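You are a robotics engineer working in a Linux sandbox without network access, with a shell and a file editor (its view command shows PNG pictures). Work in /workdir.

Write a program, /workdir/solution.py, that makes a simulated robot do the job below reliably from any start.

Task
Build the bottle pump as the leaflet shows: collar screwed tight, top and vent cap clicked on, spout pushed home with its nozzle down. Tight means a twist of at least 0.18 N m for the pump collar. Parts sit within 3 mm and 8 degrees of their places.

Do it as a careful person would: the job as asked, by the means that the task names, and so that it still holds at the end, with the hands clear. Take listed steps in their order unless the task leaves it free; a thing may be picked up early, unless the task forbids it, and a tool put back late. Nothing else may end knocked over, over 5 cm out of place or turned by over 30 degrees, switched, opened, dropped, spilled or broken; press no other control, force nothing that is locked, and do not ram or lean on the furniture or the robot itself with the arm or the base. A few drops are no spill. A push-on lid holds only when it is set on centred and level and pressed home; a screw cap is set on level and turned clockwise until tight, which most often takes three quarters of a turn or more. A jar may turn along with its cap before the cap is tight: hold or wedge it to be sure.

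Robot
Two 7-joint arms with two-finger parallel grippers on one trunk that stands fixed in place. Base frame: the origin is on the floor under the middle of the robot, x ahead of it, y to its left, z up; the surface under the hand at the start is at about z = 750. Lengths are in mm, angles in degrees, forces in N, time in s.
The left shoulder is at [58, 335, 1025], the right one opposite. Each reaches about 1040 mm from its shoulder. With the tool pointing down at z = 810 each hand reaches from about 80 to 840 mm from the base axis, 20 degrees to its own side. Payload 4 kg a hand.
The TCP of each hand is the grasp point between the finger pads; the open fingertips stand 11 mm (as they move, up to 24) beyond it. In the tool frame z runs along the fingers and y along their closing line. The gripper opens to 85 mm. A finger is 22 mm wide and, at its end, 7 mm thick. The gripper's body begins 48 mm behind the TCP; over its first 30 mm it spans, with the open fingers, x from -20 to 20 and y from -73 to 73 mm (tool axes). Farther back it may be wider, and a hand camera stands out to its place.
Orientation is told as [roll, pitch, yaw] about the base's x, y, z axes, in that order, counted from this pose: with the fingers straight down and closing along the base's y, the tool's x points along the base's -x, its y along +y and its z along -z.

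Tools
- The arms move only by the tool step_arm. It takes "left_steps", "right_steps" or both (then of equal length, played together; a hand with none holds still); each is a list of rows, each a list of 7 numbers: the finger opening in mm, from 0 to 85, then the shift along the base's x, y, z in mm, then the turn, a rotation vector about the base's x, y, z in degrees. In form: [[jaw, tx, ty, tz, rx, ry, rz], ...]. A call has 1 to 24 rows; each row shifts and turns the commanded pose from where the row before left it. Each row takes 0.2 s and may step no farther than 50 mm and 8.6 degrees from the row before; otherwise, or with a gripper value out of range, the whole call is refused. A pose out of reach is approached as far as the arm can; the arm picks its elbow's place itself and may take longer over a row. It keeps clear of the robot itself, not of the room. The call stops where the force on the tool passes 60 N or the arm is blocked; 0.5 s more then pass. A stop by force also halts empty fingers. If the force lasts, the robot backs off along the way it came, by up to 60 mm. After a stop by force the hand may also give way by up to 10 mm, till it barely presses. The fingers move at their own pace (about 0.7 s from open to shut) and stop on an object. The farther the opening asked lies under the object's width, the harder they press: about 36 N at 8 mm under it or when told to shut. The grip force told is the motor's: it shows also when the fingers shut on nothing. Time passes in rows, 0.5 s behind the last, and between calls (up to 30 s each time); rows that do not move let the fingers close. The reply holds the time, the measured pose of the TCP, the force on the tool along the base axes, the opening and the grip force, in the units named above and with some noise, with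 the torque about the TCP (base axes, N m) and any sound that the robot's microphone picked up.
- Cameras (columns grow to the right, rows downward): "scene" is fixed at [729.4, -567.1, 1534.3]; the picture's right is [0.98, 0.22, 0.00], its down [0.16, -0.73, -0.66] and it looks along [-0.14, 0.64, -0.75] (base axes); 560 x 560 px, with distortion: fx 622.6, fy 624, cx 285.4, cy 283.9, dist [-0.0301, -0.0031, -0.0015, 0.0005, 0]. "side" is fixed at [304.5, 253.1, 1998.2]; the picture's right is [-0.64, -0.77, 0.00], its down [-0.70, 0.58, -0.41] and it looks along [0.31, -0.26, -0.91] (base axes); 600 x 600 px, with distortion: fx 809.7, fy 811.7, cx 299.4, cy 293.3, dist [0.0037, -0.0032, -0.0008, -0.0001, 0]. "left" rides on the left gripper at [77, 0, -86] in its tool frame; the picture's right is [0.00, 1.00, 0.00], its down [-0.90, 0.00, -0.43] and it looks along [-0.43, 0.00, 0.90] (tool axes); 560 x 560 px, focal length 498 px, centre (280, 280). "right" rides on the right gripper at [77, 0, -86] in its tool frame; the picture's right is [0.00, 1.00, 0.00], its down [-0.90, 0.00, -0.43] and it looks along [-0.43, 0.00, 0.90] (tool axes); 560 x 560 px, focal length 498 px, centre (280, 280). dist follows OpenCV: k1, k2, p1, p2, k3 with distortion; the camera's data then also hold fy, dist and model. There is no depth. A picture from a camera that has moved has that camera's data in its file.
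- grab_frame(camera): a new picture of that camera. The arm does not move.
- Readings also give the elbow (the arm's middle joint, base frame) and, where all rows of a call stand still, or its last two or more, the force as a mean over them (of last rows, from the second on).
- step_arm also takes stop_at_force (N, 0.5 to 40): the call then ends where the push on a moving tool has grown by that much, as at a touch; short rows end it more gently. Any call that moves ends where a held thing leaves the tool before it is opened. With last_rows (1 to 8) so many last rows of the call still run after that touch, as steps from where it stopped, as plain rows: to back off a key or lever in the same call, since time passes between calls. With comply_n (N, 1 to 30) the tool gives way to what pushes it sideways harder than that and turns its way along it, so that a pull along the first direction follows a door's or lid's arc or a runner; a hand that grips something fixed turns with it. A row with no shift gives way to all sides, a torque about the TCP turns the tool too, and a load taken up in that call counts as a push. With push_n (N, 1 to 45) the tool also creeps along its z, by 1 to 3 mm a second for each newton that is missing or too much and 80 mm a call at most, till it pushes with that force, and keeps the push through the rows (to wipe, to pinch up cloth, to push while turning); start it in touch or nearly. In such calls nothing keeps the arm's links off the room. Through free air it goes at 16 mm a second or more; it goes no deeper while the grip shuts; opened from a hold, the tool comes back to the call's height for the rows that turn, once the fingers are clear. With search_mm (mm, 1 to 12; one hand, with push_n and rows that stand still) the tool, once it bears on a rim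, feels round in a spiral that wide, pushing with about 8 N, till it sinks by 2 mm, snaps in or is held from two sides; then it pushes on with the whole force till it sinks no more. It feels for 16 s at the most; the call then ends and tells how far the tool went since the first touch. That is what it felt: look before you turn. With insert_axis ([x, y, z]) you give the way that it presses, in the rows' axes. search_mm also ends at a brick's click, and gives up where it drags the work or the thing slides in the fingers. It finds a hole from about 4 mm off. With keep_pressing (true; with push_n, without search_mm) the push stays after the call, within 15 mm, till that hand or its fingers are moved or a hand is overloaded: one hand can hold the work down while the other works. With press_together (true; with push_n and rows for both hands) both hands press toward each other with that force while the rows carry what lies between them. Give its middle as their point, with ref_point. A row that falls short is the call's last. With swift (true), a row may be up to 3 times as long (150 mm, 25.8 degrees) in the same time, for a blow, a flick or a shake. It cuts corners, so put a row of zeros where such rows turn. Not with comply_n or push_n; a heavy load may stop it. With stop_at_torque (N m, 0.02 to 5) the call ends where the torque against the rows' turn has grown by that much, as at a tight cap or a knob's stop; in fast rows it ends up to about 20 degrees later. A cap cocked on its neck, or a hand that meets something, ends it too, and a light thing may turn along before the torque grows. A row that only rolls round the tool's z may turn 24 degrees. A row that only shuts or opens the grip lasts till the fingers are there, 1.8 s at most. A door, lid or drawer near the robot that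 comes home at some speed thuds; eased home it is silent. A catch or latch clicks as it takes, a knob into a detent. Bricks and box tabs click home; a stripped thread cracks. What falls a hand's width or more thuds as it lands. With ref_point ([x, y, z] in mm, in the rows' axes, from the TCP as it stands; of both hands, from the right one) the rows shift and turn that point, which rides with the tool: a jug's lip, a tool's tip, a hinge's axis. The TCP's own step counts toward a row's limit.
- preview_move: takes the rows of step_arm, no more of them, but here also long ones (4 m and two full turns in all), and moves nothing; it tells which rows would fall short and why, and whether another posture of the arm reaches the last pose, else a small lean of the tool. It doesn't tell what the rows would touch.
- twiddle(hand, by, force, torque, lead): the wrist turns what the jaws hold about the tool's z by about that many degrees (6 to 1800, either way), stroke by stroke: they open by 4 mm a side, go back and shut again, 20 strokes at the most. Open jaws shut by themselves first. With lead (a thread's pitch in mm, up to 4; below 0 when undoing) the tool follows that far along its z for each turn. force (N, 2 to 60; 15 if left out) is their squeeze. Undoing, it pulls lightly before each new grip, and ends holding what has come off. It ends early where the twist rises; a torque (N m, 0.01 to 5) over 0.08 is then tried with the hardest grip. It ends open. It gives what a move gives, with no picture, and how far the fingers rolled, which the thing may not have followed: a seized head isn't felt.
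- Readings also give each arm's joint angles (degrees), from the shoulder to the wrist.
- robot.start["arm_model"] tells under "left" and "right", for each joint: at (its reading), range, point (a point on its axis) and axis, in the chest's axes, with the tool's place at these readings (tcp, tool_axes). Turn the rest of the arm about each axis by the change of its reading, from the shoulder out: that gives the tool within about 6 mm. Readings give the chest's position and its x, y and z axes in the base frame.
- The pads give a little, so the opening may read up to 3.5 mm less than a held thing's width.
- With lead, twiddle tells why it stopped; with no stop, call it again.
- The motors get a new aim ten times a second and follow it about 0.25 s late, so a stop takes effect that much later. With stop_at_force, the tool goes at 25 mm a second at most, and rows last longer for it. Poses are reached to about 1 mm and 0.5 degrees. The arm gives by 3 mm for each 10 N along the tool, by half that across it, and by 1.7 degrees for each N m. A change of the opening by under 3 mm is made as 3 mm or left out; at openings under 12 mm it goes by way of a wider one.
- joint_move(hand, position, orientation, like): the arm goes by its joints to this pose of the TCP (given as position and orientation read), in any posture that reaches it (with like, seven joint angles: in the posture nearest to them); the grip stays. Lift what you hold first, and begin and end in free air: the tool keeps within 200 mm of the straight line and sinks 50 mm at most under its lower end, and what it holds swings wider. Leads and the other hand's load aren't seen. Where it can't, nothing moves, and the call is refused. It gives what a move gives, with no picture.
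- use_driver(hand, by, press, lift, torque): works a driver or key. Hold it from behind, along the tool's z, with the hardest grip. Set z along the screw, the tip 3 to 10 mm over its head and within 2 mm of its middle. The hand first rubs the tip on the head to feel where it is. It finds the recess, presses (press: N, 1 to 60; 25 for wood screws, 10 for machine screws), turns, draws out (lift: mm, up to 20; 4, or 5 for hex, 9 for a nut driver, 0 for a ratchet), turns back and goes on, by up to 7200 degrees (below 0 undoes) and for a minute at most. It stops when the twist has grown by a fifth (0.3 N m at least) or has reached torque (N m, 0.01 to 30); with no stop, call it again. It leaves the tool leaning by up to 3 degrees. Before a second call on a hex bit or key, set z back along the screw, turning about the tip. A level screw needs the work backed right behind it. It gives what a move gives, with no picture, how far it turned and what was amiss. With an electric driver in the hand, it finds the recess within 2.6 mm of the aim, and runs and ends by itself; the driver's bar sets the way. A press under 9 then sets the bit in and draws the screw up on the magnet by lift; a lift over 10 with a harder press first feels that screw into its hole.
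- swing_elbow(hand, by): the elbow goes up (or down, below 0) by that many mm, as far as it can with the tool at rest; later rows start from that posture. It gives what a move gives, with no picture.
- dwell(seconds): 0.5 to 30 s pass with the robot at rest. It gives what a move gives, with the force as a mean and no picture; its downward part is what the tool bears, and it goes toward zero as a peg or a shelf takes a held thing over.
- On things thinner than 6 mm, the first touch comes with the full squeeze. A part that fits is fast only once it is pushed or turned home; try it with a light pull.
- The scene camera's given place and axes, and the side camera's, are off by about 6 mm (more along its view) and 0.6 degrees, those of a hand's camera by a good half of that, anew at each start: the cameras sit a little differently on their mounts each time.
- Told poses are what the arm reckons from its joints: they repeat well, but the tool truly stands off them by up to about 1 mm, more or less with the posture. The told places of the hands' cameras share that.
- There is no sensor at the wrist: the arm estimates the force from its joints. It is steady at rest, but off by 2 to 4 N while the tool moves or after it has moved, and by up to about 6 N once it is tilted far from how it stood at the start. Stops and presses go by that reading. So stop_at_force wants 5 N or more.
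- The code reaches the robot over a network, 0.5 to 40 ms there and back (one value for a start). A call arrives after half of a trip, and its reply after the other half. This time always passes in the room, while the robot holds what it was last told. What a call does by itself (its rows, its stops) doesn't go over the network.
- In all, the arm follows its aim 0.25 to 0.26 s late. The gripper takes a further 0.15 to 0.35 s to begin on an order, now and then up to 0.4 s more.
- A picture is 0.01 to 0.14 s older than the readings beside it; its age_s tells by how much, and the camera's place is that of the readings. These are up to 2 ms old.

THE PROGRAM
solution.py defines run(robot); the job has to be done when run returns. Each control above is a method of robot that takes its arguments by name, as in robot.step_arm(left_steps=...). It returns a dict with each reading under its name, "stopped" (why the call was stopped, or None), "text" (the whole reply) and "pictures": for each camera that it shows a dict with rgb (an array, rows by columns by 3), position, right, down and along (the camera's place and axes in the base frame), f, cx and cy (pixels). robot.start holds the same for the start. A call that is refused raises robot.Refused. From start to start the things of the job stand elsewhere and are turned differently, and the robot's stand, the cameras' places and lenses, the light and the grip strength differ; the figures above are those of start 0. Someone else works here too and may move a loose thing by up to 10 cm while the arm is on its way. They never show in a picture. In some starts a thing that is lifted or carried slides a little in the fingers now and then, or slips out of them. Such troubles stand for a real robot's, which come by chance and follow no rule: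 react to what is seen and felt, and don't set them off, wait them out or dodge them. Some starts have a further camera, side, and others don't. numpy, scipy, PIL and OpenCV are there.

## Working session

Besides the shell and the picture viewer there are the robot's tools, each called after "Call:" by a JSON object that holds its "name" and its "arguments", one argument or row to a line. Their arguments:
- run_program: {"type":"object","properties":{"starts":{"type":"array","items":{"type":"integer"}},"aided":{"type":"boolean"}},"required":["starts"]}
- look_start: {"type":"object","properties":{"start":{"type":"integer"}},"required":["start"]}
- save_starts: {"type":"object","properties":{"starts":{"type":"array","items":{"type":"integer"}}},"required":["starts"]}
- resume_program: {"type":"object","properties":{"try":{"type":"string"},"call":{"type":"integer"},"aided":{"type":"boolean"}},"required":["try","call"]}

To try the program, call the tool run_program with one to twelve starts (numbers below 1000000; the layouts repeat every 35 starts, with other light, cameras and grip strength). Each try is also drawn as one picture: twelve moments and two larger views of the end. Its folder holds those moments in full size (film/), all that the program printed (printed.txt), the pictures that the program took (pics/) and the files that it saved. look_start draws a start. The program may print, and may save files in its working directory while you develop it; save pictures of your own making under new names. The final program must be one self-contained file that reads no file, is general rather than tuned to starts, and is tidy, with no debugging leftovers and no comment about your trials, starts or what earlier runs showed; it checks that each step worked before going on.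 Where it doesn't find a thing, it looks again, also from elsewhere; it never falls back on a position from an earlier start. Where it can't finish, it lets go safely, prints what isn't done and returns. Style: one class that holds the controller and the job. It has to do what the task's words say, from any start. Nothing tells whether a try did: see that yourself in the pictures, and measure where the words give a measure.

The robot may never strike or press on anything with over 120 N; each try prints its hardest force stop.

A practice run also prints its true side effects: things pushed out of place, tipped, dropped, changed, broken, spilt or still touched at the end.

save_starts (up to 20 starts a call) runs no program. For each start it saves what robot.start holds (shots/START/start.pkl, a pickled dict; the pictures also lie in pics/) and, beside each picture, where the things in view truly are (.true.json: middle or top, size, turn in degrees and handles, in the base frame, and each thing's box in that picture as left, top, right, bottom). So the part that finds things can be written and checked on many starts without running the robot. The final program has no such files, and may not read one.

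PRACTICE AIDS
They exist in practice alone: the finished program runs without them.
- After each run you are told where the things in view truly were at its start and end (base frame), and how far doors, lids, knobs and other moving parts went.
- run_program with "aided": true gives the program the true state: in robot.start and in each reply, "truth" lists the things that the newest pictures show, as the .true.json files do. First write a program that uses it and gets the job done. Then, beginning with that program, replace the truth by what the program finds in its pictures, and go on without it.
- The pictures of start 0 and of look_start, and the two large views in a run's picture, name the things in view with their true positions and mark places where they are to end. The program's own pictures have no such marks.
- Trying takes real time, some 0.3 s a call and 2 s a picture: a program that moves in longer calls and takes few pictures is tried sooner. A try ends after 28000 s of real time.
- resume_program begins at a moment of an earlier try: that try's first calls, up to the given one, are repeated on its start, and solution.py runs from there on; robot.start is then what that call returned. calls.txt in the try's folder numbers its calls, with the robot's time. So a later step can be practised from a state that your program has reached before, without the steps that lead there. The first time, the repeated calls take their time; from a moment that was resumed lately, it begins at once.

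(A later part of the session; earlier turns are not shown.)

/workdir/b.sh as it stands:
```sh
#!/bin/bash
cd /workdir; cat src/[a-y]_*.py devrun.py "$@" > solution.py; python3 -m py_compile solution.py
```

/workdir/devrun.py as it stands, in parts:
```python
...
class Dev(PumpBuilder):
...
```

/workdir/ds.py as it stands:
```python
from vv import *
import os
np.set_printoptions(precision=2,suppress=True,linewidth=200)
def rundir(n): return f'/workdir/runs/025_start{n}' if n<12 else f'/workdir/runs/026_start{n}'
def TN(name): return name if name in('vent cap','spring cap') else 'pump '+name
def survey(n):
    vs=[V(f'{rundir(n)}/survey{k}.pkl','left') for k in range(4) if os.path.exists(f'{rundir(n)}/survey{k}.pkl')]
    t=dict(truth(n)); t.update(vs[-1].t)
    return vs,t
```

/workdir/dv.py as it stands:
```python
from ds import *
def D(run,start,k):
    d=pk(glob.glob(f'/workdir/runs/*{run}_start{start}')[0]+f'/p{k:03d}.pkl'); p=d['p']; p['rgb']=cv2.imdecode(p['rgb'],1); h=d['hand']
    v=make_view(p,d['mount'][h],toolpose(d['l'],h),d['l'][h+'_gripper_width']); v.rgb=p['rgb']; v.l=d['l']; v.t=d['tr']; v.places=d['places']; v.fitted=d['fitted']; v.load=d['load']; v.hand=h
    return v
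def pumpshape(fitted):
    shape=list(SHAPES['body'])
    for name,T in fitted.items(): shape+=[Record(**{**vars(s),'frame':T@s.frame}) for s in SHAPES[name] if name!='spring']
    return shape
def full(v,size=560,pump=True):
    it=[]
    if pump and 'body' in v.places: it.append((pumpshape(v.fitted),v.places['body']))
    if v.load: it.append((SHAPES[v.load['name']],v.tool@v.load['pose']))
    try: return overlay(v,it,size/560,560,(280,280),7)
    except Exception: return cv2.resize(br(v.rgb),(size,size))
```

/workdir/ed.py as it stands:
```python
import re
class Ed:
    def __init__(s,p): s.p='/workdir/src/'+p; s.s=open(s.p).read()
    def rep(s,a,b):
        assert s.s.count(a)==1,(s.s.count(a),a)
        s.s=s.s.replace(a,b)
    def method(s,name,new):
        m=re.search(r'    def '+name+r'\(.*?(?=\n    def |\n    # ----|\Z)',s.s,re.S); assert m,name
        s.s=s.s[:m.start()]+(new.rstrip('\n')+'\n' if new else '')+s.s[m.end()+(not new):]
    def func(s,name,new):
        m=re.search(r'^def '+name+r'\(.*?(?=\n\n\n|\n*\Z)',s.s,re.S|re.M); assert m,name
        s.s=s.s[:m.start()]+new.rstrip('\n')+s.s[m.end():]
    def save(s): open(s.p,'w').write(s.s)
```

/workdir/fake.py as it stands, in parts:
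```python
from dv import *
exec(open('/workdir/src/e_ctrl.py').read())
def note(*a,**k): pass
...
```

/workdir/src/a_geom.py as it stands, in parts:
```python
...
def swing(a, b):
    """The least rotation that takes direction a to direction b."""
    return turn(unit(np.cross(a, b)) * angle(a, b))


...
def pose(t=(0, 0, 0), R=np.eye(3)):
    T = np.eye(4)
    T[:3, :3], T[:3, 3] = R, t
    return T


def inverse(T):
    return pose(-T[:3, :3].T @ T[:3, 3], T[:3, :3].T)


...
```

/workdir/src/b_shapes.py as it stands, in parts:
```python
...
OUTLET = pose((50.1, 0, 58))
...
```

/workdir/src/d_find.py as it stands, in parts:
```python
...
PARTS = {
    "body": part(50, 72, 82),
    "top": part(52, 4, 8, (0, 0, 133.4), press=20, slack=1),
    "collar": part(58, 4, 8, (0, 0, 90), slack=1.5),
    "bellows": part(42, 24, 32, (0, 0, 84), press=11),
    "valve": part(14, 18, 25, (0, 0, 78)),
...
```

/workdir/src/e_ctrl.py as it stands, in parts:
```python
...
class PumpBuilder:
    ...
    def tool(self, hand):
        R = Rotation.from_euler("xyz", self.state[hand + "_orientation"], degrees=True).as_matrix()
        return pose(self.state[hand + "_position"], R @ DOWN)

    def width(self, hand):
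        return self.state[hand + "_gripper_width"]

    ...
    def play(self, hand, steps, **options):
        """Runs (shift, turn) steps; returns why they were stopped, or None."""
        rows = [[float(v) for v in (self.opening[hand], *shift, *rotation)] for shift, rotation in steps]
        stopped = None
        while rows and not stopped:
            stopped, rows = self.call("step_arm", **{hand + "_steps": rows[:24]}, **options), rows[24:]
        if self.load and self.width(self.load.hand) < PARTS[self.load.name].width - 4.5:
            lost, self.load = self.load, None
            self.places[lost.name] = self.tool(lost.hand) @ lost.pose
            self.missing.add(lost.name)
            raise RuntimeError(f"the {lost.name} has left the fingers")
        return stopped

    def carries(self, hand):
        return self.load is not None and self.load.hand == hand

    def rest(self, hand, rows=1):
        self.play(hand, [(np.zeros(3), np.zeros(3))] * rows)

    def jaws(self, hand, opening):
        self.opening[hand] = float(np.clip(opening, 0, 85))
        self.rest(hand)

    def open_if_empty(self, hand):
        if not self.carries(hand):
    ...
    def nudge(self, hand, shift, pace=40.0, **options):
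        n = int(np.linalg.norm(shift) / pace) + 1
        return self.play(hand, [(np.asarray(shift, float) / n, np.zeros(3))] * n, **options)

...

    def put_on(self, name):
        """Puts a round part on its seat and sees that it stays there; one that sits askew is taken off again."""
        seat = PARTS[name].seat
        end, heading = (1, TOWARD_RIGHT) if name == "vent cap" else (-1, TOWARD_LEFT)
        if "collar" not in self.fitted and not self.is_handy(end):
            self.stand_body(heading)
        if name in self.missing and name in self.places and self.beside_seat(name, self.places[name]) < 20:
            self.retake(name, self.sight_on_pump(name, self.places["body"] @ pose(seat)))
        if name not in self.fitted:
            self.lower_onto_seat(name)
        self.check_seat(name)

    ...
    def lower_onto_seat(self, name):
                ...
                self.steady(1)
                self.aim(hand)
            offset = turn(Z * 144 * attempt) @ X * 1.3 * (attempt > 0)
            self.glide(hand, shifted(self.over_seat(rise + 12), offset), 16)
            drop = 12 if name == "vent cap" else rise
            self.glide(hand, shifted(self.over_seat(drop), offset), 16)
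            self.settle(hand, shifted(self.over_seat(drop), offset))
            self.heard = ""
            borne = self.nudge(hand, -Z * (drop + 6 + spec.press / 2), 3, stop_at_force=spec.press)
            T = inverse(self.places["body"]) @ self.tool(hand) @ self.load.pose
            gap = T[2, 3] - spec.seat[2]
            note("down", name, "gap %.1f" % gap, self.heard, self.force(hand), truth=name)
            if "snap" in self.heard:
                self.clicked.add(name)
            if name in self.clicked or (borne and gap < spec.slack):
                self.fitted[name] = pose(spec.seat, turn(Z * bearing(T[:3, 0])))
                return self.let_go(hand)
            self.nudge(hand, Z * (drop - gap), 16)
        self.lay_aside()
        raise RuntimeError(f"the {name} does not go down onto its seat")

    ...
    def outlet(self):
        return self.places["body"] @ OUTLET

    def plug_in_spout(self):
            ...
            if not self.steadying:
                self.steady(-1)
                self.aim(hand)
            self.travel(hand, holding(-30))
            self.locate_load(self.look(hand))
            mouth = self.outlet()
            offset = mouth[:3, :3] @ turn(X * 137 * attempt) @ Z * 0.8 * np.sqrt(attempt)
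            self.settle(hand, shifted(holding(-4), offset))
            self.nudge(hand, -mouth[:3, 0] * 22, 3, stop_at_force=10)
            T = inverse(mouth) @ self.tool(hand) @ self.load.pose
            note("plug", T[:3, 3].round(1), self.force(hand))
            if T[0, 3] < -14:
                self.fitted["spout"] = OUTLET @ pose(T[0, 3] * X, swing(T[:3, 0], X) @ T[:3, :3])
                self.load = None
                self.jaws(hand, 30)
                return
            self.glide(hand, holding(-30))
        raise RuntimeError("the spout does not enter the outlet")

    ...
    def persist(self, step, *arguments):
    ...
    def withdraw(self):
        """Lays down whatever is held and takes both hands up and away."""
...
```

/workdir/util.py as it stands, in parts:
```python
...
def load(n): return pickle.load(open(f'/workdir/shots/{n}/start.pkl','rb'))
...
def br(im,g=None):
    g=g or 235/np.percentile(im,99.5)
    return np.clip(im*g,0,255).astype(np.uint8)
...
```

```bash
cd /workdir && cat util.py | head -30; sed -n '/540 p65/,/558 p67/p' runs/047_start83/log.txt | cut -c1-200; sed -n '540,548p' runs/047_start83/calls.txt; cat > t.py <<'E'
from dv import *
ims=[cv2.resize(br(D('047',83,k).rgb),(420,420)) for k in (65,66,67,68,69,92)]
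cv2.imwrite('v/a.png',np.vstack([np.hstack(ims[:3]),np.hstack(ims[3:])])[...,::-1])
print(D('047',83,69).t['pump spout'])
E
./py t.py
```

```text
import pickle, json, glob, numpy as np, cv2
from PIL import Image
def load(n): return pickle.load(open(f'/workdir/shots/{n}/start.pkl','rb'))
def truth(n):
    d={}
    for f in glob.glob(f'/workdir/shots/{n}/pics/*.true.json'):
        for t in json.load(open(f))['things']: d[t['name']]=t
    return d
def mont(ims,cols,path):
    h=max(i.shape[0] for i in ims); w=max(i.shape[1] for i in ims)
    rows=(len(ims)+cols-1)//cols
    M=np.zeros((rows*h,cols*w,3),np.uint8)
    for k,i in enumerate(ims):
        M[k//cols*h:k//cols*h+i.shape[0],k%cols*w:k%cols*w+i.shape[1]]=i
    Image.fromarray(M).save(path)
def pk(path): return pickle.load(open(path,'rb'))
def br(im,g=None):
    g=g or 235/np.percentile(im,99.5)
    return np.clip(im*g,0,255).astype(np.uint8)
def proj(p,P):
    d=np.array(P,float)-p['position']; z=d@p['along']
    return np.stack([p['cx']+p['f']*(d@p['right'])/z, p['cy']+p['f']*(d@p['down'])/z],-1)
def projd(p,P):
    d=np.array(P,float)-p['position']; z=d@p['along']
    a=(d@p['right'])/z; b=(d@p['down'])/z
    if 'dist' in p:
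        k1,k2,p1,p2,k3=p['dist']; r=a*a+b*b; k=1+k1*r+k2*r*r+k3*r**3
        a,b=a*k+2*p1*a*b+p2*(r+2*a*a), b*k+p1*(r+2*b*b)+2*p2*a*b
    return np.stack([p['cx']+p['f']*a, p['cy']+p.get('fy',p['f'])*b],-1)
def ortho(p,o,ex,ez,xr,zr,s=8,grid=5):
[540 p65 787s] load spout 0.62 [ 0.2 -0.3  0.1] err [-0.9 -1.5 -0.3] tilt 95/97
[545 p65 793s]    stop stopped in row 8 (left hand): the force on the tool changed by as much as was asked; the commanded pose now li
[545 p65 793s] TROUBLE the spout has left the fingers
[558 p67 809s] search spout 0.20 err [ -1.2   2.6 -21. ] tilt 89/90
540 787.4 s grab_frame
541 788.5 s step_arm
542 789.3 s step_arm
543 790.0 s step_arm
544 790.7 s step_arm
545 793.2 s step_arm
546 794.3 s step_arm
547 795.2 s step_arm
548 795.3 s preview_move
{'name': 'pump spout', 'centre': [455.0, 85.0, 805.0], 'size': [110.0, 18.0, 43.0], 'yaw': 81.0, 'tilt': 90, 'foot_top_z': [793.0, 818.0]}
```

View /workdir/v/a.png

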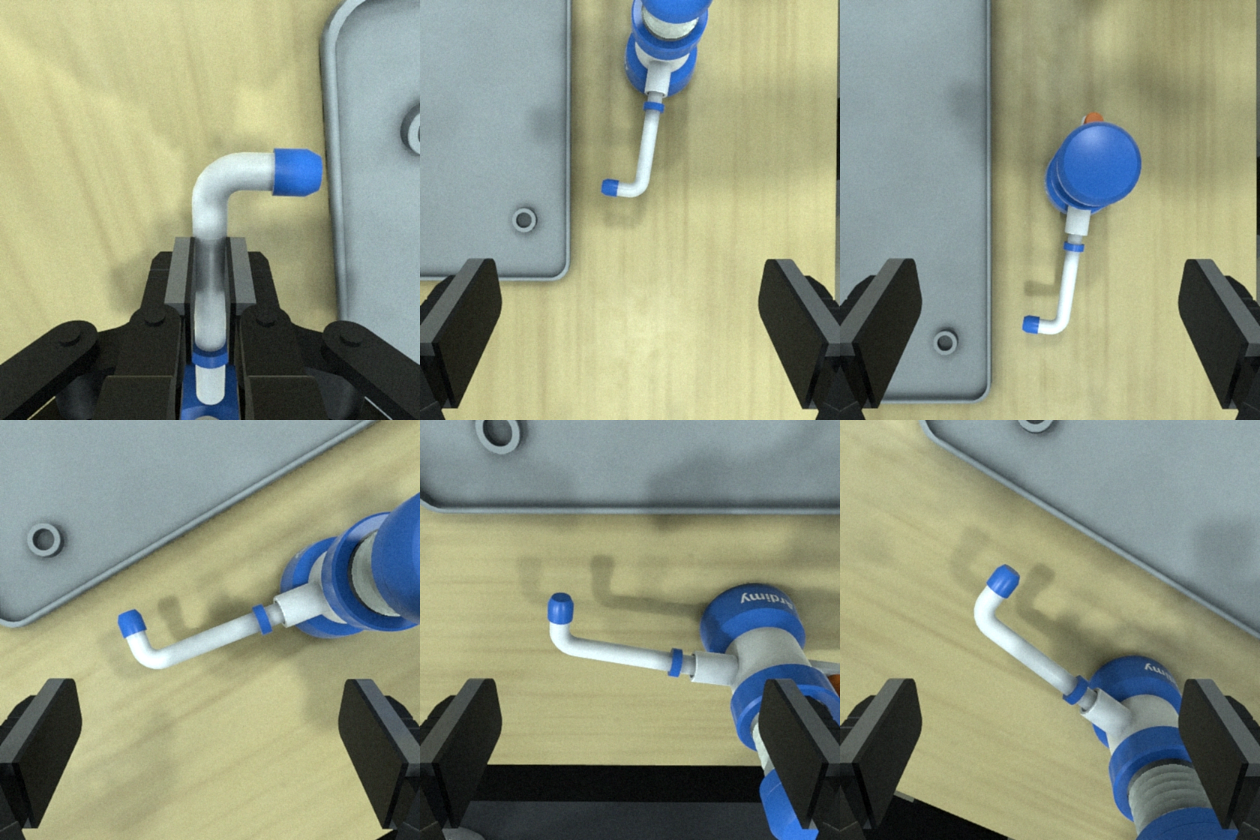

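```bash
cd /workdir && grep -h "down top\|down vent cap" runs/0[34]*_start*/log.txt | sed 's/.*down //' | awk '{n=$1; s=($0~/snap/)?"snap":"nosnap"; c[n" "s]++} END{for(k in c) print k,c[k]}'; grep -H "down top\|down vent cap" runs/0[34]*_start*/log.txt | grep -v snap | sed 's/runs.//; s/.log.txt//' | cut -c1-150; grep -h "down top" runs/04*_start*/log.txt | sed 's/.*gap //' | awk '{print $1}' | sort -n | tr '\n' ' '; echo; grep -h "heard" runs/0[34]*_start*/log.txt | sed 's/.*heard //' | sort | uniq -c; cat x4.py; cat mkx3.py
```

```text
top nosnap 1
top snap 79
vent nosnap 6
vent snap 95
032_start3:[148 p25 204s] down vent cap gap 8.6  [ 1.2 -2.   3.5] ([807.0, 831.0], -73.0)
032_start3:[160 p26 214s] down vent cap gap 13.7  [-2.   1.5  5. ] ([806.0, 831.0], -72.0)
032_start3:[172 p27 225s] down vent cap gap 13.1  [0.6 0.7 4. ] ([806.0, 831.0], -72.0)
032_start3:[184 p28 235s] down vent cap gap 12.3  [0.2 1.2 4.3] ([805.0, 832.0], -73.0)
032_start3:[196 p29 246s] down vent cap gap 12.0  [-1.3 -2.4  3.3] ([805.0, 833.0], -73.0)
032_start3:[208 p30 256s] down vent cap gap 10.6  [-0.2  0.8  2.6] ([805.0, 832.0], -74.0)
044_start43:[506 p58 703s] down top gap 14.3  [-0.6  0.   0. ] ([883.0, 914.0], -77.0)
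-8.9 -8.6 -8.1 -8.0 -7.7 -7.7 -7.5 -7.4 -7.2 -6.4 -6.3 -6.1 -6.1 -5.7 -5.7 -3.3 -3.1 -3.1 -2.7 -2.3 -1.9 -1.7 -1.7 -1.5 -1.2 -1.1 -1.1 -1.0 -0.9 -0.9 -0.8 -0.7 -0.7 -0.6 -0.6 -0.6 -0.5 -0.5 -0.5 -0.5 -0.5 -0.4 -0.4 -0.2 -0.2 -0.2 -0.2 -0.2 -0.1 0.0 0.1 0.1 0.3 0.3 0.4 0.4 0.5 14.3 
      1 pop
    174 snap
      5 thud
      1 thud, thud
      1 thud, thud, thud
def run(robot):
    global _S
    s=_S=Dev(robot); s.opening={'left':3.,'right':0.}
    out=-s.tool('left')[:3,0]; out=unit(out*[1,1,0]); out*=np.sign(out[1])
    s.rest('left',3); iL,iR=s.force('left'),s.force('right'); p0=s.tool('left')[:3,3]; q0=s.tool('right')[:3,3]; g=[0]
    print(iL,iR,s.state['left_gripper_force'],s.state['right_gripper_force'])
    def go(step,n,stop=lambda f:False):
        row=[]
        for k in range(n):
            s.play('left',[(out*step,np.zeros(3))]+[(np.zeros(3),np.zeros(3))]*3); g[0]+=step
            fR=(s.force('right')-iR)@out; fL=(s.force('left')-iL)@out
            row.append('%d:%.1f/%.1f(%.1f)%s'%(g[0],fR,-fL,(s.tool('left')[:3,3]-p0-s.tool('right')[:3,3]+q0)@out,s.state['heard']))
            if stop(fR): break
        s.call('grab_frame',camera='left'); t=s.tr
        print(' '.join(row[-(18 if step!=3 else 2):]),'   => d %.1f'%((np.array(t['pump spout']['centre'])-t['pump body']['centre'])@out))
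    for k in range(3):
        go(-3,14,lambda f:f<-14); go(3,12,lambda f:f>-3); go(1,18,lambda f:f>11)
import sys
from util import *
keys={tuple(np.round(load(n)['left_position'][:2]).astype(int).tolist()):n for n in map(int,sys.argv[1:])}
open('x3.py','w').write('SAB=%r\n'%keys+'''
class Sab(Dev):
    def __init__(s,robot,n):
        super().__init__(robot); s.done=set(); s.rng=np.random.default_rng(n+SEED); s.n=n
    def drop(s,name):
        if name in s.done: return
        s.done.add(name); note('SABOTAGE',name)
        try:
            hand=s.take(name); T=s.tool(hand); goals=[]
            for k in range(40):
                p=T[:3,3]+(np.array([430,0,0])-T[:3,3])*[1,1,0]*s.rng.uniform(0,.6)
                tilt={'body':35,'spout':20,'collar':70,'top':70,'spring cap':70}.get(name,50)
                G=s.raised(hand,[pose(p,turn(turn(Z*s.rng.uniform(0,360))@X*tilt)@T[:3,:3])])[0]
                if s.strain(hand,G)<9 and G[2,3]<TABLE+(150 if name=='body' else 100): goals.append(G)
            s.travel(hand,*goals[:6])
            s.places[name]=s.tool(hand)@s.load.pose; s.load=None; s.missing.add(name); s.jaws(hand,85); s.rest(hand,3)
        finally: note('SABOTAGE over')
    def put_on(s,name):
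        s.drop(name); return super().put_on(name)
    def stand_body(s,h):
        if h==TOWARD_LEFT and s.n%2 and 'body' not in s.done: s.drop('body'); raise RuntimeError('dropped')
        return super().stand_body(h)
    def push_spout_home(s):
        s.drop('spout'); return super().push_spout_home()
SEED=0
def run(robot):
    global _S
    n=next((n for k,n in SAB.items() if np.abs(np.array(robot.start['left_position'][:2])-k).max()<1.5),None)
    _S=Dev(robot) if n is None else Sab(robot,n); t=time.time(); _S.build(); print('sab',n,'calls',_S.ncall,'pics',_S.npic,'real %.0f cpu %.0f'%(time.time()-t,time.process_time()))
''')
```

```bash
cd /workdir && cat > e.py <<'E'
from ed import *
e=Ed('e_ctrl.py')
e.rep('''        if self.load and self.width(self.load.hand) < PARTS[self.load.name].width - 4.5:
''','''        if self.load and self.has_slipped_out():
''')
e.rep('''    def carries(self, hand):
''','''    def has_slipped_out(self):
        return self.width(self.load.hand) < PARTS[self.load.name].width - 4.5

    def carries(self, hand):
''')
e.rep('''    def put_on(self, name):
''','''    def push_load(self, shift, force):
        """Pushes the carried part toward its place, where it may stay even if the fingers lose it; returns the stop and its pose."""
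        load, self.load = self.load, None
        stopped = self.nudge(load.hand, shift, 3, stop_at_force=force)
        self.load = load
        return stopped, self.tool(load.hand) @ load.pose

    def put_on(self, name):
''')
e.rep('''            borne = self.nudge(hand, -Z * (drop + 6 + spec.press / 2), 3, stop_at_force=spec.press)
            T = inverse(self.places["body"]) @ self.tool(hand) @ self.load.pose
''','''            borne, T = self.push_load(-Z * (drop + 6 + spec.press / 2), spec.press)
            T = inverse(self.places["body"]) @ T
''')
e.rep('''            self.nudge(hand, Z * (drop - gap), 16)
''','''            self.rest(hand)
            self.nudge(hand, Z * (drop - gap), 16)
''')
e.rep('''            self.nudge(hand, -mouth[:3, 0] * 22, 3, stop_at_force=10)
            T = inverse(mouth) @ self.tool(hand) @ self.load.pose
''','''            T = inverse(mouth) @ self.push_load(-mouth[:3, 0] * 22, 10)[1]
''')
e.rep('''            if T[0, 3] < -14:
''','''            if T[0, 3] < -14 or self.has_slipped_out():
''')
e.save()
E
python3 e.py && cat > x5.py <<'E'
def run(robot):
    global _S
    d=pickle.load(open('/workdir/runs/047_start83/p065.pkl','rb'))
    s=_S=Dev(robot); s.mount=d['mount']; s.places=d['places']; s.fitted=d['fitted']; s.load=Record(**d['load']); s.steadying=True; s.opening={'left':4.,'right':0.}
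    hand='left'; mouth=s.outlet()
    print(s.width(hand))
    T = inverse(mouth) @ s.push_load(-mouth[:3, 0] * 22, 10)[1]
    print(T[:3,3], s.width(hand), s.state['text'])
    s.fitted["spout"] = OUTLET @ pose(T[0, 3] * X, swing(T[:3, 0], X) @ T[:3, :3]); s.load=None; s.jaws(hand,30)
    s.persist(s.push_spout_home); s.withdraw()
E
./b.sh; python3 - <<'E'
import pickle,sys,types
import numpy as np
d=pickle.load(open('/workdir/runs/047_start83/p065.pkl','rb'))
def L(x): 
    if isinstance(x,np.ndarray): return 'np.array(%r)'%x.tolist()
    if isinstance(x,dict): return '{'+','.join('%r:%s'%(k,L(v)) for k,v in x.items())+'}'
    return repr(bool(x)) if isinstance(x,np.bool_) else repr(x)
s=open('/workdir/x5.py').read().replace("pickle.load(open('/workdir/runs/047_start83/p065.pkl','rb'))",L({k:d[k] for k in('mount','places','fitted','load')}))
open('/workdir/x6.py','w').write(s)
E
./b.sh x6.py
```

```text
(no output)
```

Call:
{"name": "resume_program", "arguments": {
  "try": "047_start83",
  "call": 544,
  "aided": true
}}

```text
start 83: the program ran to its end; ended at 864 s after 59 calls; force stops 0; side effects: none; picture: runs/048_start83/film.png
truly, at the start (base frame, mm): pump body middle [585.0, -33.0, 801.0], turned -173.0 degrees; pump valve middle [543.0, 142.0, 771.0], turned -2.0 degrees; pump spring middle [782.0, -13.0, 770.0], turned 79.0 degrees; spring cap middle [633.0, 165.0, 763.0], turned -90.0 degrees; pump bellows middle [694.0, -39.0, 784.0], turned 101.0 degrees; pump spout middle [694.0, 104.0, 764.0], turned 175.0 degrees; vent cap middle [504.0, 187.0, 759.0], turned -118.0 degrees; pump collar middle [653.0, -245.0, 764.0], turned 135.0 degrees; pump top middle [573.0, -141.0, 767.0], turned -44.0 degrees; pump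 kit tray middle [638.0, -40.0, 773.0], turned -90.0 degrees
truly, at the end (base frame, mm): pump body middle [430.0, -1.0, 796.0], turned 81.0 degrees; pump valve middle [430.0, 0.0, 844.0], turned -34.0 degrees; pump spring middle [430.0, 0.0, 848.0], turned 65.0 degrees; spring cap middle [430.0, 0.0, 870.0], turned -129.0 degrees; pump bellows middle [430.0, 0.0, 863.0], turned 113.0 degrees; pump spout middle [443.0, 79.0, 794.0], turned 81.0 degrees; vent cap middle [423.0, -43.0, 817.0], turned -32.0 degrees; pump collar middle [430.0, 0.0, 840.0], turned 144.0 degrees; pump top middle [430.0, 0.0, 896.0], turned -42.0 degrees
11.2
[-17.40663543  -1.23370786   2.05797822] 3.5 time_s: 793.2
left_position: [449.5, 99.8, 833.8]
left_orientation: [2.1, -0.1, -101.3]
left_wrist_force: [1.0, -2.5, 1.2]
left_moment: [0.28, -0.07, -0.07]
left_gripper_width: 3.5
left_gripper_force: 0.0
left_joint angles: [49.2, 35.0, 27.0, 105.4, -21.8, 42.6, -89.4]
left_elbow: [224.0, 149.9, 1368.1]
right_position: [420.3, -56.4, 809.8]
right_orientation: [-0.2, 70.0, -98.9]
right_wrist_force: [0.7, 2.6, 1.2]
right_moment: [-0.11, -0.36, 0.11]
right_gripper_width: 17.9
right_gripper_force: 30.7
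right_joint angles: [-46.6, 92.7, -64.1, 126.9, -9.0, -2.8, 116.5]
right_elbow: [342.1, -642.0, 1011.0]
left joints allow a turn about the tool's z of: [340.0, -120.0]
chest position: [-0.1, 0.0, 1024.8]
chest axes: [[1.0, 0.0, 0.0], [0.0, 1.0, 0.0], [0.0, 0.0, 1.0]]
stopped in row 8 (left hand): the force on the tool changed by as much as was asked; the commanded pose now lies on the row's line, as far along as the tool got
```

```bash
cd /workdir && ./b.sh
```

```text
(no output)
```

Call:
{"name": "run_program", "arguments": {
  "starts": [89,90,91,92,93,94,105,106,107,108,109,110],
  "aided": true
}}

```text
start 89: the program ran to its end; ended at 787 s after 571 calls; force stops 0; side effects: none; picture: runs/049_start89/film.png
truly, at the start (base frame, mm): pump body middle [555.0, 127.0, 801.0], turned 13.0 degrees; pump valve middle [521.0, 432.0, 766.0], turned -143.0 degrees; pump spring middle [682.0, -33.0, 775.0], turned -90.0 degrees; spring cap middle [639.0, 205.0, 763.0], turned 131.0 degrees; pump bellows middle [577.0, 37.0, 784.0], turned -8.0 degrees; pump spout middle [715.0, 360.0, 761.0], turned -65.0 degrees; vent cap middle [623.0, 391.0, 764.0], turned -118.0 degrees; pump collar middle [681.0, 138.0, 764.0], turned 178.0 degrees; pump top middle [531.0, -44.0, 767.0], turned -92.0 degrees; pump kit tray middle [597.0, 154.0, 773.0], turned -92.0 degrees
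truly, at the end (base frame, mm): pump body middle [375.0, -3.0, 796.0], turned 84.0 degrees; pump valve middle [375.0, -1.0, 844.0], turned 153.0 degrees; pump spring middle [375.0, -2.0, 848.0], turned -74.0 degrees; spring cap middle [376.0, -2.0, 870.0], turned 116.0 degrees; pump bellows middle [376.0, -1.0, 863.0], turned -28.0 degrees; pump spout middle [384.0, 78.0, 794.0], turned 84.0 degrees; vent cap middle [370.0, -45.0, 817.0], turned -112.0 degrees; pump collar middle [375.0, -1.0, 840.0], turned 131.0 degrees; pump top middle [376.0, -1.0, 896.0], turned -90.0 degrees; pump kit tray middle [597.0, 154.0, 773.0], turned -92.0 degrees
The pump is built.
calls 571 pics 61 real 1007 cpu 117

start 90: the program ran to its end; ended at 742 s after 553 calls; force stops 0; side effects: none; picture: runs/049_start90/film.png
truly, at the start (base frame, mm): pump body middle [560.0, 68.0, 801.0], turned -52.0 degrees; pump valve middle [583.0, 238.0, 771.0], turned -16.0 degrees; pump spring middle [694.0, 215.0, 775.0], turned -1.0 degrees; spring cap middle [694.0, 277.0, 763.0], turned 138.0 degrees; pump bellows middle [719.0, 91.0, 784.0], turned -138.0 degrees; pump spout middle [739.0, 209.0, 781.0], turned -100.0 degrees; vent cap middle [559.0, 165.0, 764.0], turned -82.0 degrees; pump collar middle [664.0, -148.0, 764.0], turned -100.0 degrees; pump top middle [587.0, -62.0, 767.0], turned -123.0 degrees; pump kit tray middle [641.0, 64.0, 773.0], turned -100.0 degrees
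truly, at the end (base frame, mm): pump body middle [413.0, -1.0, 796.0], turned 83.0 degrees; pump valve middle [413.0, 1.0, 844.0], turned -45.0 degrees; pump spring middle [414.0, 1.0, 848.0], turned -36.0 degrees; spring cap middle [414.0, 1.0, 870.0], turned 80.0 degrees; pump bellows middle [413.0, 0.0, 863.0], turned -165.0 degrees; pump spout middle [423.0, 80.0, 794.0], turned 83.0 degrees; vent cap middle [408.0, -43.0, 817.0], turned 22.0 degrees; pump collar middle [413.0, 1.0, 840.0], turned -90.0 degrees; pump top middle [413.0, 0.0, 896.0], turned -133.0 degrees
The pump is built.
calls 553 pics 60 real 909 cpu 105

start 91: the program ran to its end; ended at 883 s after 645 calls; force stops 0; side effects: none; picture: runs/049_start91/film.png
truly, at the start (base frame, mm): pump body middle [526.0, 164.0, 801.0], turned 4.0 degrees; pump valve middle [623.0, 385.0, 766.0], turned 30.0 degrees; pump spring middle [647.0, 228.0, 775.0], turned -134.0 degrees; spring cap middle [645.0, 170.0, 763.0], turned -104.0 degrees; pump bellows middle [666.0, 109.0, 784.0], turned -75.0 degrees; pump spout middle [739.0, 118.0, 759.0], turned 98.0 degrees; vent cap middle [482.0, 257.0, 764.0], turned -18.0 degrees; pump collar middle [614.0, -30.0, 764.0], turned 92.0 degrees; pump top middle [502.0, 49.0, 767.0], turned -96.0 degrees; pump kit tray middle [588.0, 110.0, 773.0], turned -90.0 degrees
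truly, at the end (base frame, mm): pump body middle [372.0, -3.0, 796.0], turned 81.0 degrees; pump valve middle [373.0, -1.0, 844.0], turned -25.0 degrees; pump spring middle [372.0, -2.0, 848.0], turned 117.0 degrees; spring cap middle [372.0, -2.0, 870.0], turned -146.0 degrees; pump bellows middle [372.0, -1.0, 863.0], turned -107.0 degrees; pump spout middle [385.0, 78.0, 794.0], turned 81.0 degrees; vent cap middle [365.0, -44.0, 817.0], turned 67.0 degrees; pump collar middle [372.0, -1.0, 840.0], turned 59.0 degrees; pump top middle [372.0, -1.0, 896.0], turned -133.0 degrees; pump kit tray middle [588.0, 110.0, 773.0], turned -90.0 degrees
[173 p26 235s] TROUBLE the body does not stand as it was set down
[552 p63 759s] TROUBLE the spout has left the fingers
The pump is built.
calls 645 pics 74 real 1120 cpu 171

start 92: the program ran to its end; ended at 796 s after 587 calls; force stops 0; side effects: none; picture: runs/049_start92/film.png
truly, at the start (base frame, mm): pump body middle [562.0, 57.0, 801.0], turned -16.0 degrees; pump valve middle [454.0, 129.0, 766.0], turned 143.0 degrees; pump spring middle [729.0, 120.0, 770.0], turned 174.0 degrees; spring cap middle [736.0, 272.0, 758.0], turned -19.0 degrees; pump bellows middle [574.0, 214.0, 784.0], turned -56.0 degrees; pump spout middle [538.0, 352.0, 764.0], turned 27.0 degrees; vent cap middle [483.0, 327.0, 764.0], turned 47.0 degrees; pump collar middle [648.0, -45.0, 764.0], turned -90.0 degrees; pump top middle [559.0, -40.0, 767.0], turned -81.0 degrees; pump kit tray middle [588.0, 160.0, 773.0], turned -90.0 degrees
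truly, at the end (base frame, mm): pump body middle [374.0, 0.0, 796.0], turned 84.0 degrees; pump valve middle [374.0, 1.0, 844.0], turned 120.0 degrees; pump spring middle [375.0, 1.0, 848.0], turned 145.0 degrees; spring cap middle [375.0, 1.0, 870.0], turned -53.0 degrees; pump bellows middle [375.0, 1.0, 863.0], turned -93.0 degrees; pump spout middle [383.0, 80.0, 794.0], turned 84.0 degrees; vent cap middle [369.0, -43.0, 817.0], turned 164.0 degrees; pump collar middle [374.0, 1.0, 840.0], turned -118.0 degrees; pump top middle [375.0, 1.0, 896.0], turned -95.0 degrees; pump kit tray middle [588.0, 160.0, 773.0], turned -90.0 degrees
[56 p9 78s] TROUBLE the body does not stand as it was set down
The pump is built.
calls 587 pics 66 real 1063 cpu 143

start 93: the program ran to its end; ended at 824 s after 614 calls; force stops 0; side effects: none; picture: runs/049_start93/film.png
truly, at the start (base frame, mm): pump body middle [608.0, -86.0, 801.0], turned 75.0 degrees; pump valve middle [651.0, 234.0, 771.0], turned -22.0 degrees; pump spring middle [715.0, 54.0, 775.0], turned 144.0 degrees; spring cap middle [833.0, 164.0, 758.0], turned -105.0 degrees; pump bellows middle [712.0, -35.0, 784.0], turned 51.0 degrees; pump spout middle [637.0, 198.0, 764.0], turned 3.0 degrees; vent cap middle [580.0, 155.0, 764.0], turned -56.0 degrees; pump collar middle [736.0, -188.0, 764.0], turned 101.0 degrees; pump top middle [628.0, -215.0, 767.0], turned -91.0 degrees; pump kit tray middle [688.0, 10.0, 773.0], turned -90.0 degrees
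truly, at the end (base frame, mm): pump body middle [430.0, -3.0, 796.0], turned 83.0 degrees; pump valve middle [430.0, -2.0, 844.0], turned -74.0 degrees; pump spring middle [430.0, -2.0, 848.0], turned 132.0 degrees; spring cap middle [430.0, -2.0, 870.0], turned -152.0 degrees; pump bellows middle [430.0, -2.0, 863.0], turned 32.0 degrees; pump spout middle [440.0, 77.0, 794.0], turned 83.0 degrees; vent cap middle [425.0, -45.0, 817.0], turned 99.0 degrees; pump collar middle [430.0, -2.0, 840.0], turned 110.0 degrees; pump top middle [430.0, -2.0, 896.0], turned -108.0 degrees
[197 p28 274s] TROUBLE the valve has left the fingers
The pump is built.
calls 614 pics 67 real 1102 cpu 145

start 94: the program ran to its end; ended at 791 s after 587 calls; force stops 0; side effects: none; picture: runs/049_start94/film.png
truly, at the start (base frame, mm): pump body middle [591.0, -28.0, 801.0], turned 86.0 degrees; pump valve middle [576.0, 196.0, 771.0], turned -69.0 degrees; pump spring middle [647.0, 64.0, 775.0], turned -34.0 degrees; spring cap middle [785.0, 57.0, 758.0], turned -36.0 degrees; pump bellows middle [708.0, -40.0, 784.0], turned -90.0 degrees; pump spout middle [709.0, 170.0, 767.0], turned 14.0 degrees; vent cap middle [576.0, 94.0, 764.0], turned -141.0 degrees; pump collar middle [675.0, -131.0, 764.0], turned -89.0 degrees; pump top middle [550.0, -145.0, 767.0], turned 172.0 degrees; pump kit tray middle [638.0, 60.0, 773.0], turned -90.0 degrees
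truly, at the end (base frame, mm): pump body middle [435.0, 0.0, 796.0], turned 82.0 degrees; pump valve middle [435.0, 2.0, 844.0], turned -103.0 degrees; pump spring middle [434.0, 2.0, 848.0], turned -45.0 degrees; spring cap middle [435.0, 2.0, 870.0], turned -85.0 degrees; pump bellows middle [435.0, 2.0, 863.0], turned -108.0 degrees; pump spout middle [445.0, 81.0, 794.0], turned 83.0 degrees; vent cap middle [429.0, -42.0, 817.0], turned -29.0 degrees; pump collar middle [435.0, 2.0, 840.0], turned -79.0 degrees; pump top middle [435.0, 2.0, 896.0], turned 144.0 degrees
The pump is built.
calls 587 pics 65 real 1031 cpu 132

start 105: the program ran to its end; ended at 1063 s after 806 calls; force stops 0; side effects: none; picture: runs/049_start105/film.png
truly, at the start (base frame, mm): pump body middle [630.0, -94.0, 801.0], turned 100.0 degrees; pump valve middle [666.0, 177.0, 771.0], turned 101.0 degrees; pump spring middle [715.0, 18.0, 775.0], turned -2.0 degrees; spring cap middle [827.0, 109.0, 758.0], turned 88.0 degrees; pump bellows middle [670.0, 110.0, 784.0], turned 15.0 degrees; pump spout middle [694.0, -22.0, 764.0], turned -10.0 degrees; vent cap middle [661.0, 4.0, 764.0], turned 154.0 degrees; pump collar middle [748.0, -195.0, 764.0], turned -90.0 degrees; pump top middle [628.0, -190.0, 767.0], turned -90.0 degrees
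truly, at the end (base frame, mm): pump body middle [432.0, -5.0, 796.0], turned 85.0 degrees; pump valve middle [432.0, -3.0, 844.0], turned 86.0 degrees; pump spring middle [431.0, -3.0, 848.0], turned -32.0 degrees; spring cap middle [431.0, -2.0, 870.0], turned 72.0 degrees; pump bellows middle [432.0, -4.0, 863.0], turned 46.0 degrees; pump spout middle [439.0, 76.0, 794.0], turned 85.0 degrees; vent cap middle [428.0, -47.0, 817.0], turned -40.0 degrees; pump collar middle [432.0, -3.0, 840.0], turned -76.0 degrees; pump top middle [432.0, -4.0, 896.0], turned -63.0 degrees
[43 p7 67s] TROUBLE the body has left the fingers
[368 p48 443s] TROUBLE the spring cap does not go down onto its seat
[433 p55 516s] TROUBLE the left hand did not get to [436.  -8. 930.] (out of reach)
[436 p55 519s] TROUBLE the left hand did not get to [390.  10. 948.] (out of reach)
[443 p56 528s] TROUBLE the left hand did not get to [433.  -9. 930.] (out of reach)
[702 p77 927s] TROUBLE the left hand did not get to [458. 124. 829.] (out of reach)
[711 p77 942s] TROUBLE the spout has left the fingers
The pump is built.
calls 806 pics 88 real 1198 cpu 181

start 106: the program ran to its end; ended at 795 s after 598 calls; force stops 0; side effects: none; picture: runs/049_start106/film.png
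truly, at the start (base frame, mm): pump body middle [512.0, 103.0, 801.0], turned 173.0 degrees; pump valve middle [531.0, 298.0, 771.0], turned 5.0 degrees; pump spring middle [675.0, 125.0, 775.0], turned 82.0 degrees; spring cap middle [573.0, 222.0, 763.0], turned -107.0 degrees; pump bellows middle [680.0, 61.0, 784.0], turned -152.0 degrees; pump spout middle [658.0, 220.0, 781.0], turned -90.0 degrees; vent cap middle [584.0, 293.0, 764.0], turned -133.0 degrees; pump collar middle [636.0, -99.0, 764.0], turned 97.0 degrees; pump top middle [560.0, -53.0, 767.0], turned 99.0 degrees; pump kit tray middle [588.0, 60.0, 773.0], turned -90.0 degrees
truly, at the end (base frame, mm): pump body middle [373.0, -4.0, 796.0], turned 78.0 degrees; pump valve middle [373.0, -2.0, 844.0], turned -40.0 degrees; pump spring middle [373.0, -3.0, 848.0], turned 56.0 degrees; spring cap middle [373.0, -4.0, 870.0], turned -159.0 degrees; pump bellows middle [373.0, -3.0, 863.0], turned -178.0 degrees; pump spout middle [390.0, 76.0, 794.0], turned 78.0 degrees; vent cap middle [364.0, -45.0, 817.0], turned 23.0 degrees; pump collar middle [373.0, -2.0, 840.0], turned 62.0 degrees; pump top middle [373.0, -3.0, 896.0], turned 97.0 degrees
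[46 p7 67s] TROUBLE the body has left the fingers
The pump is built.
calls 598 pics 65 real 1031 cpu 124

start 107: the program ran to its end; ended at 803 s after 577 calls; force stops 0; side effects: none; picture: runs/049_start107/film.png
truly, at the start (base frame, mm): pump body middle [581.0, -53.0, 801.0], turned 49.0 degrees; pump valve middle [594.0, 113.0, 771.0], turned -25.0 degrees; pump spring middle [726.0, 16.0, 775.0], turned -93.0 degrees; spring cap middle [690.0, 230.0, 763.0], turned 156.0 degrees; pump bellows middle [669.0, 155.0, 784.0], turned -62.0 degrees; pump spout middle [791.0, 235.0, 760.0], turned -117.0 degrees; vent cap middle [506.0, 49.0, 759.0], turned -20.0 degrees; pump collar middle [697.0, -213.0, 764.0], turned -163.0 degrees; pump top middle [565.0, -173.0, 767.0], turned -47.0 degrees; pump kit tray middle [662.0, 10.0, 773.0], turned -92.0 degrees
truly, at the end (base frame, mm): pump body middle [427.0, -4.0, 796.0], turned 83.0 degrees; pump valve middle [427.0, -2.0, 844.0], turned -41.0 degrees; pump spring middle [427.0, -2.0, 848.0], turned -113.0 degrees; spring cap middle [427.0, -1.0, 870.0], turned 69.0 degrees; pump bellows middle [428.0, -2.0, 863.0], turned -89.0 degrees; pump spout middle [437.0, 77.0, 794.0], turned 83.0 degrees; vent cap middle [422.0, -46.0, 817.0], turned 96.0 degrees; pump collar middle [427.0, -2.0, 840.0], turned 165.0 degrees; pump top middle [428.0, -2.0, 896.0], turned -24.0 degrees
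The pump is built.
calls 577 pics 63 real 1018 cpu 127

start 108: the program ran to its end; ended at 857 s after 614 calls; force stops 0; side effects: none; picture: runs/049_start108/film.png
truly, at the start (base frame, mm): pump body middle [551.0, 54.0, 801.0], turned -166.0 degrees; pump valve middle [454.0, 202.0, 766.0], turned -110.0 degrees; pump spring middle [644.0, 43.0, 775.0], turned 157.0 degrees; spring cap middle [731.0, 90.0, 758.0], turned -44.0 degrees; pump bellows middle [658.0, -40.0, 784.0], turned -90.0 degrees; pump spout middle [689.0, 169.0, 768.0], turned 172.0 degrees; vent cap middle [459.0, -25.0, 759.0], turned -69.0 degrees; pump collar middle [634.0, -124.0, 764.0], turned 87.0 degrees; pump top middle [507.0, -105.0, 767.0], turned -87.0 degrees; pump kit tray middle [588.0, 60.0, 773.0], turned -90.0 degrees
truly, at the end (base frame, mm): pump body middle [367.0, 0.0, 796.0], turned 83.0 degrees; pump valve middle [367.0, 2.0, 844.0], turned -148.0 degrees; pump spring middle [367.0, 2.0, 848.0], turned 136.0 degrees; spring cap middle [366.0, 2.0, 870.0], turned -81.0 degrees; pump bellows middle [367.0, 2.0, 863.0], turned -65.0 degrees; pump spout middle [377.0, 81.0, 794.0], turned 83.0 degrees; vent cap middle [362.0, -42.0, 817.0], turned 18.0 degrees; pump collar middle [367.0, 2.0, 840.0], turned 109.0 degrees; pump top middle [367.0, 2.0, 896.0], turned -74.0 degrees
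The pump is built.
calls 614 pics 67 real 1127 cpu 170

start 109: the program ran to its end; ended at 769 s after 564 calls; force stops 0; side effects: none; picture: runs/049_start109/film.png
truly, at the start (base frame, mm): pump body middle [632.0, 34.0, 801.0], turned -5.0 degrees; pump valve middle [643.0, 333.0, 766.0], turned 9.0 degrees; pump spring middle [690.0, 177.0, 775.0], turned -112.0 degrees; spring cap middle [764.0, 103.0, 763.0], turned -115.0 degrees; pump bellows middle [775.0, -19.0, 784.0], turned 49.0 degrees; pump spout middle [789.0, 275.0, 770.0], turned -98.0 degrees; vent cap middle [646.0, 268.0, 764.0], turned 21.0 degrees; pump collar middle [751.0, -112.0, 764.0], turned 34.0 degrees; pump top middle [636.0, -101.0, 767.0], turned -55.0 degrees; pump kit tray middle [696.0, 28.0, 773.0], turned -81.0 degrees
truly, at the end (base frame, mm): pump body middle [432.0, -1.0, 796.0], turned 84.0 degrees; pump valve middle [432.0, 0.0, 844.0], turned -35.0 degrees; pump spring middle [432.0, 0.0, 848.0], turned -139.0 degrees; spring cap middle [432.0, 0.0, 870.0], turned -139.0 degrees; pump bellows middle [432.0, 1.0, 863.0], turned 31.0 degrees; pump spout middle [440.0, 80.0, 794.0], turned 84.0 degrees; vent cap middle [427.0, -43.0, 817.0], turned 20.0 degrees; pump collar middle [432.0, 0.0, 840.0], turned 36.0 degrees; pump top middle [432.0, 1.0, 896.0], turned -31.0 degrees
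The pump is built.
calls 564 pics 61 real 998 cpu 118

start 110: the program ran to its end; ended at 754 s after 573 calls; force stops 0; side effects: none; picture: runs/049_start110/film.png
truly, at the start (base frame, mm): pump body middle [642.0, 77.0, 801.0], turned -24.0 degrees; pump valve middle [630.0, 243.0, 771.0], turned 80.0 degrees; pump spring middle [847.0, 188.0, 770.0], turned 74.0 degrees; spring cap middle [681.0, 229.0, 763.0], turned -60.0 degrees; pump bellows middle [757.0, 109.0, 784.0], turned 171.0 degrees; pump spout middle [758.0, 270.0, 781.0], turned -90.0 degrees; vent cap middle [581.0, 182.0, 764.0], turned -137.0 degrees; pump collar middle [719.0, -66.0, 764.0], turned 155.0 degrees; pump top middle [609.0, -119.0, 767.0], turned -32.0 degrees; pump kit tray middle [688.0, 110.0, 773.0], turned -90.0 degrees
truly, at the end (base frame, mm): pump body middle [424.0, -1.0, 796.0], turned 82.0 degrees; pump valve middle [424.0, 0.0, 844.0], turned 52.0 degrees; pump spring middle [424.0, 1.0, 848.0], turned 42.0 degrees; spring cap middle [423.0, 1.0, 870.0], turned -79.0 degrees; pump bellows middle [424.0, 0.0, 863.0], turned 142.0 degrees; pump spout middle [435.0, 80.0, 794.0], turned 82.0 degrees; vent cap middle [418.0, -43.0, 817.0], turned -54.0 degrees; pump collar middle [424.0, 1.0, 840.0], turned 156.0 degrees; pump top middle [424.0, 0.0, 896.0], turned -30.0 degrees
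[44 p7 65s] TROUBLE the body has left the fingers
The pump is built.
calls 573 pics 64 real 985 cpu 117
```

```bash
cd /workdir && ./lg 049 105 'put the spring in' 'put the bellows' | grep -v -e 'pump body' -e inspect -e both -e flat | cut -c1-130; ./lg 049 105 'push the spout' | grep -v -e 'pump body' -e inspect -e both -e flat -e bear| cut -c1-130 | head -24
```

```text
[235 p36 301s] STEP put the spring in
[236 p36 301s] choose left cost 1.0 gap 5.5 yaw 150 tilt 7
[245 p38 308s] choose left cost 1.0 gap 5.5 yaw 150 tilt 8
[251 p38 316s] grip spring 28.90 43.20 short 0.5
[253 p38 317s] choose left cost 0.0 gap 5.6 yaw 134 tilt 8
[258 p39 325s] load spring 0.65 [0.1 1.1 -0.1] err [-0.9 -0.6 0.1] tilt 0/1
[265 p39 336s] down spring gap -0.1 [-1.2 0.6 0.9] ([828.0, 868.0], -31.0)
[271 p40 340s] seat spring 0.59 0.28 [-0.4 0.1 0.7] 2 err [-0.8 -0.9 0.9] tilt 2/0
[271 p40 340s] STEP put the spring cap on
[272 p40 340s] choose left cost 4.0 gap 5.5 yaw 179 tilt 18
[281 p42 350s] choose left cost 3.2 gap 4.0 yaw -180 tilt 16
[285 p42 356s] grip spring cap 30.30 42.60 short -0.6
[287 p42 357s] choose left cost 2.6 gap 0.8 yaw 134 tilt 16
[292 p43 369s] load spring cap 0.65 [-0.7 0.7 -1.2] err [-0.2 -1.2 1.5] tilt 12/1
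[296 p43 374s] down spring cap gap 3.9 [-1. -0.1 1.1] ([862.0, 884.0], 42.0)
[302 p44 378s] load spring cap 0.66 [0.6 0. -0.2] err [-0.5 -1.3 1.5] tilt 12/1
[306 p44 383s] down spring cap gap 3.7 [-2.4 1.4 1.2] ([861.0, 884.0], 42.0)
[312 p45 387s] load spring cap 0.63 [0.1 -0.2 -0. ] err [0.1 -0.7 1.1] tilt 12/1
[319 p45 394s] down spring cap gap 5.8 [-1.6 -0.2 0.7] ([863.0, 886.0], 42.0)
[325 p46 398s] load spring cap 0.67 [-0.1 0.2 -0.1] err [0. -1. 1.6] tilt 12/1
[332 p46 405s] down spring cap gap 4.2 [-0.6 0.6 0.3] ([861.0, 885.0], 31.0)
[338 p47 409s] load spring cap 0.64 [-0.4 0.2 -0.2] err [-0.6 -0.6 1.8] tilt 11/1
[345 p47 416s] down spring cap gap 4.2 [-0.8 1.8 0.8] ([861.0, 885.0], 31.0)
[351 p48 420s] load spring cap 0.64 [0.2 -0.4 -0.2] err [-0.4 -0.9 2. ] tilt 12/0
[358 p48 427s] down spring cap gap 4.3 [-2.5 0.5 -0.7] ([861.0, 885.0], 31.0)
[361 p48 428s] choose left cost 12.3 gap 2.4 yaw -150 tilt 28
[366 p48 441s] laid spring cap 6.20 ([749.0, 771.0], 109.0)
[368 p48 443s] TROUBLE the spring cap does not go down onto its seat
[372 p48 452s] choose left cost 1.2 gap 4.0 yaw 180 tilt 0
[381 p50 458s] choose left cost 1.2 gap 4.0 yaw 165 tilt 0
[387 p50 465s] grip spring cap 29.60 43.50 short 0.4
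[389 p50 466s] choose left cost 2.6 gap 0.9 yaw 129 tilt 0
[394 p51 475s] load spring cap 0.86 [0.3 0.7 0. ] err [-0.2 -0.4 -0.2] tilt 0/0
[401 p51 482s] down spring cap gap 0.1 [0.9 1.2 0.7] ([862.0, 878.0], 73.0)
[407 p52 486s] seat spring cap 0.86 0.55 [-0.4 -0.2 0.1] 0 err [-0.6 -1. 0.3] tilt 0/0
[407 p52 486s] STEP put the bellows on
[671 p73 877s] STEP push the spout home, nozzle down
[674 p73 883s] choose left cost 8.3 gap 2.9 yaw 170 tilt 16
[683 p75 890s] choose left cost 11.6 gap 5.1 yaw 171 tilt 8
[687 p75 901s] grip spout 11.50 30.40 short 0.2
[689 p75 902s] choose left cost 7.6 gap 2.5 yaw -98 tilt 29
[694 p76 910s] load spout 0.55 [1.8 -1.8 -7.7] err [-1.4 -1. -1.6] tilt 121/130
[698 p76 920s] steady 18.10 [-44.3, 88.0, -60.7, 122.4, -41.6, 6.4, 148.1]
[700 p77 921s] load spout 0.54 [-0.6 -0.4 -0.1] err [-1.4 -1.2 -1.6] tilt 121/130
[702 p77 927s] TROUBLE the left hand did not get to [458. 124. 829.] (out of reach)
[708 p77 934s] choose left cost 15.8 gap 0.6 yaw 37 tilt 33
[711 p77 942s] stop stopped in row 4 (left hand): the held thing left the tool; the commanded pose is now the measured one
[711 p77 942s] TROUBLE the spout has left the fingers
[719 p79 947s] search spout 0.49 err [0.2 -0.6 -2. ] tilt 89/95
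[728 p81 956s] choose left cost 3.4 gap 5.6 yaw 136 tilt 2
[732 p81 965s] grip spout 11.10 22.90 short 0.1
[734 p81 966s] choose left cost 1.7 gap 16.3 yaw -96 tilt 2
[739 p82 974s] load spout 0.60 [-1.4 0.1 0. ] err [-0.9 -1.2 -0.7] tilt 96/100
[743 p82 984s] steady 18.10 [-44.3, 87.7, -59.9, 121.9, -41.7, 8.2, 148.5]
[745 p83 984s] load spout 0.60 [0.1 0.1 0.1] err [0. -0.8 -0.6] tilt 97/100
[749 p84 991s] load spout 0.59 [-0.3 0.2 -0.1] err [-0.8 -1.4 -0.5] tilt 97/99
[751 p84 994s] plug [-17.5 0.5 -0.8] [-1.5 3.5 -0.9]
[755 p85 997s] spout spout 0.62 [-16.5 -0.5 -0.6] roll 87.3 err [-0.6 -0.7 -0.4] tilt 87/90
[766 p86 1011s] spout spout 0.65 [-16.5 0.4 0.8] roll 17.7 err [-0.8 -1.1 -0.5] tilt 18/18
[777 p87 1022s] spout spout 0.66 [-17.8 0.2 0.5] roll -0.7 err [-0.4 -0.8 -0.5] tilt 4/3
```

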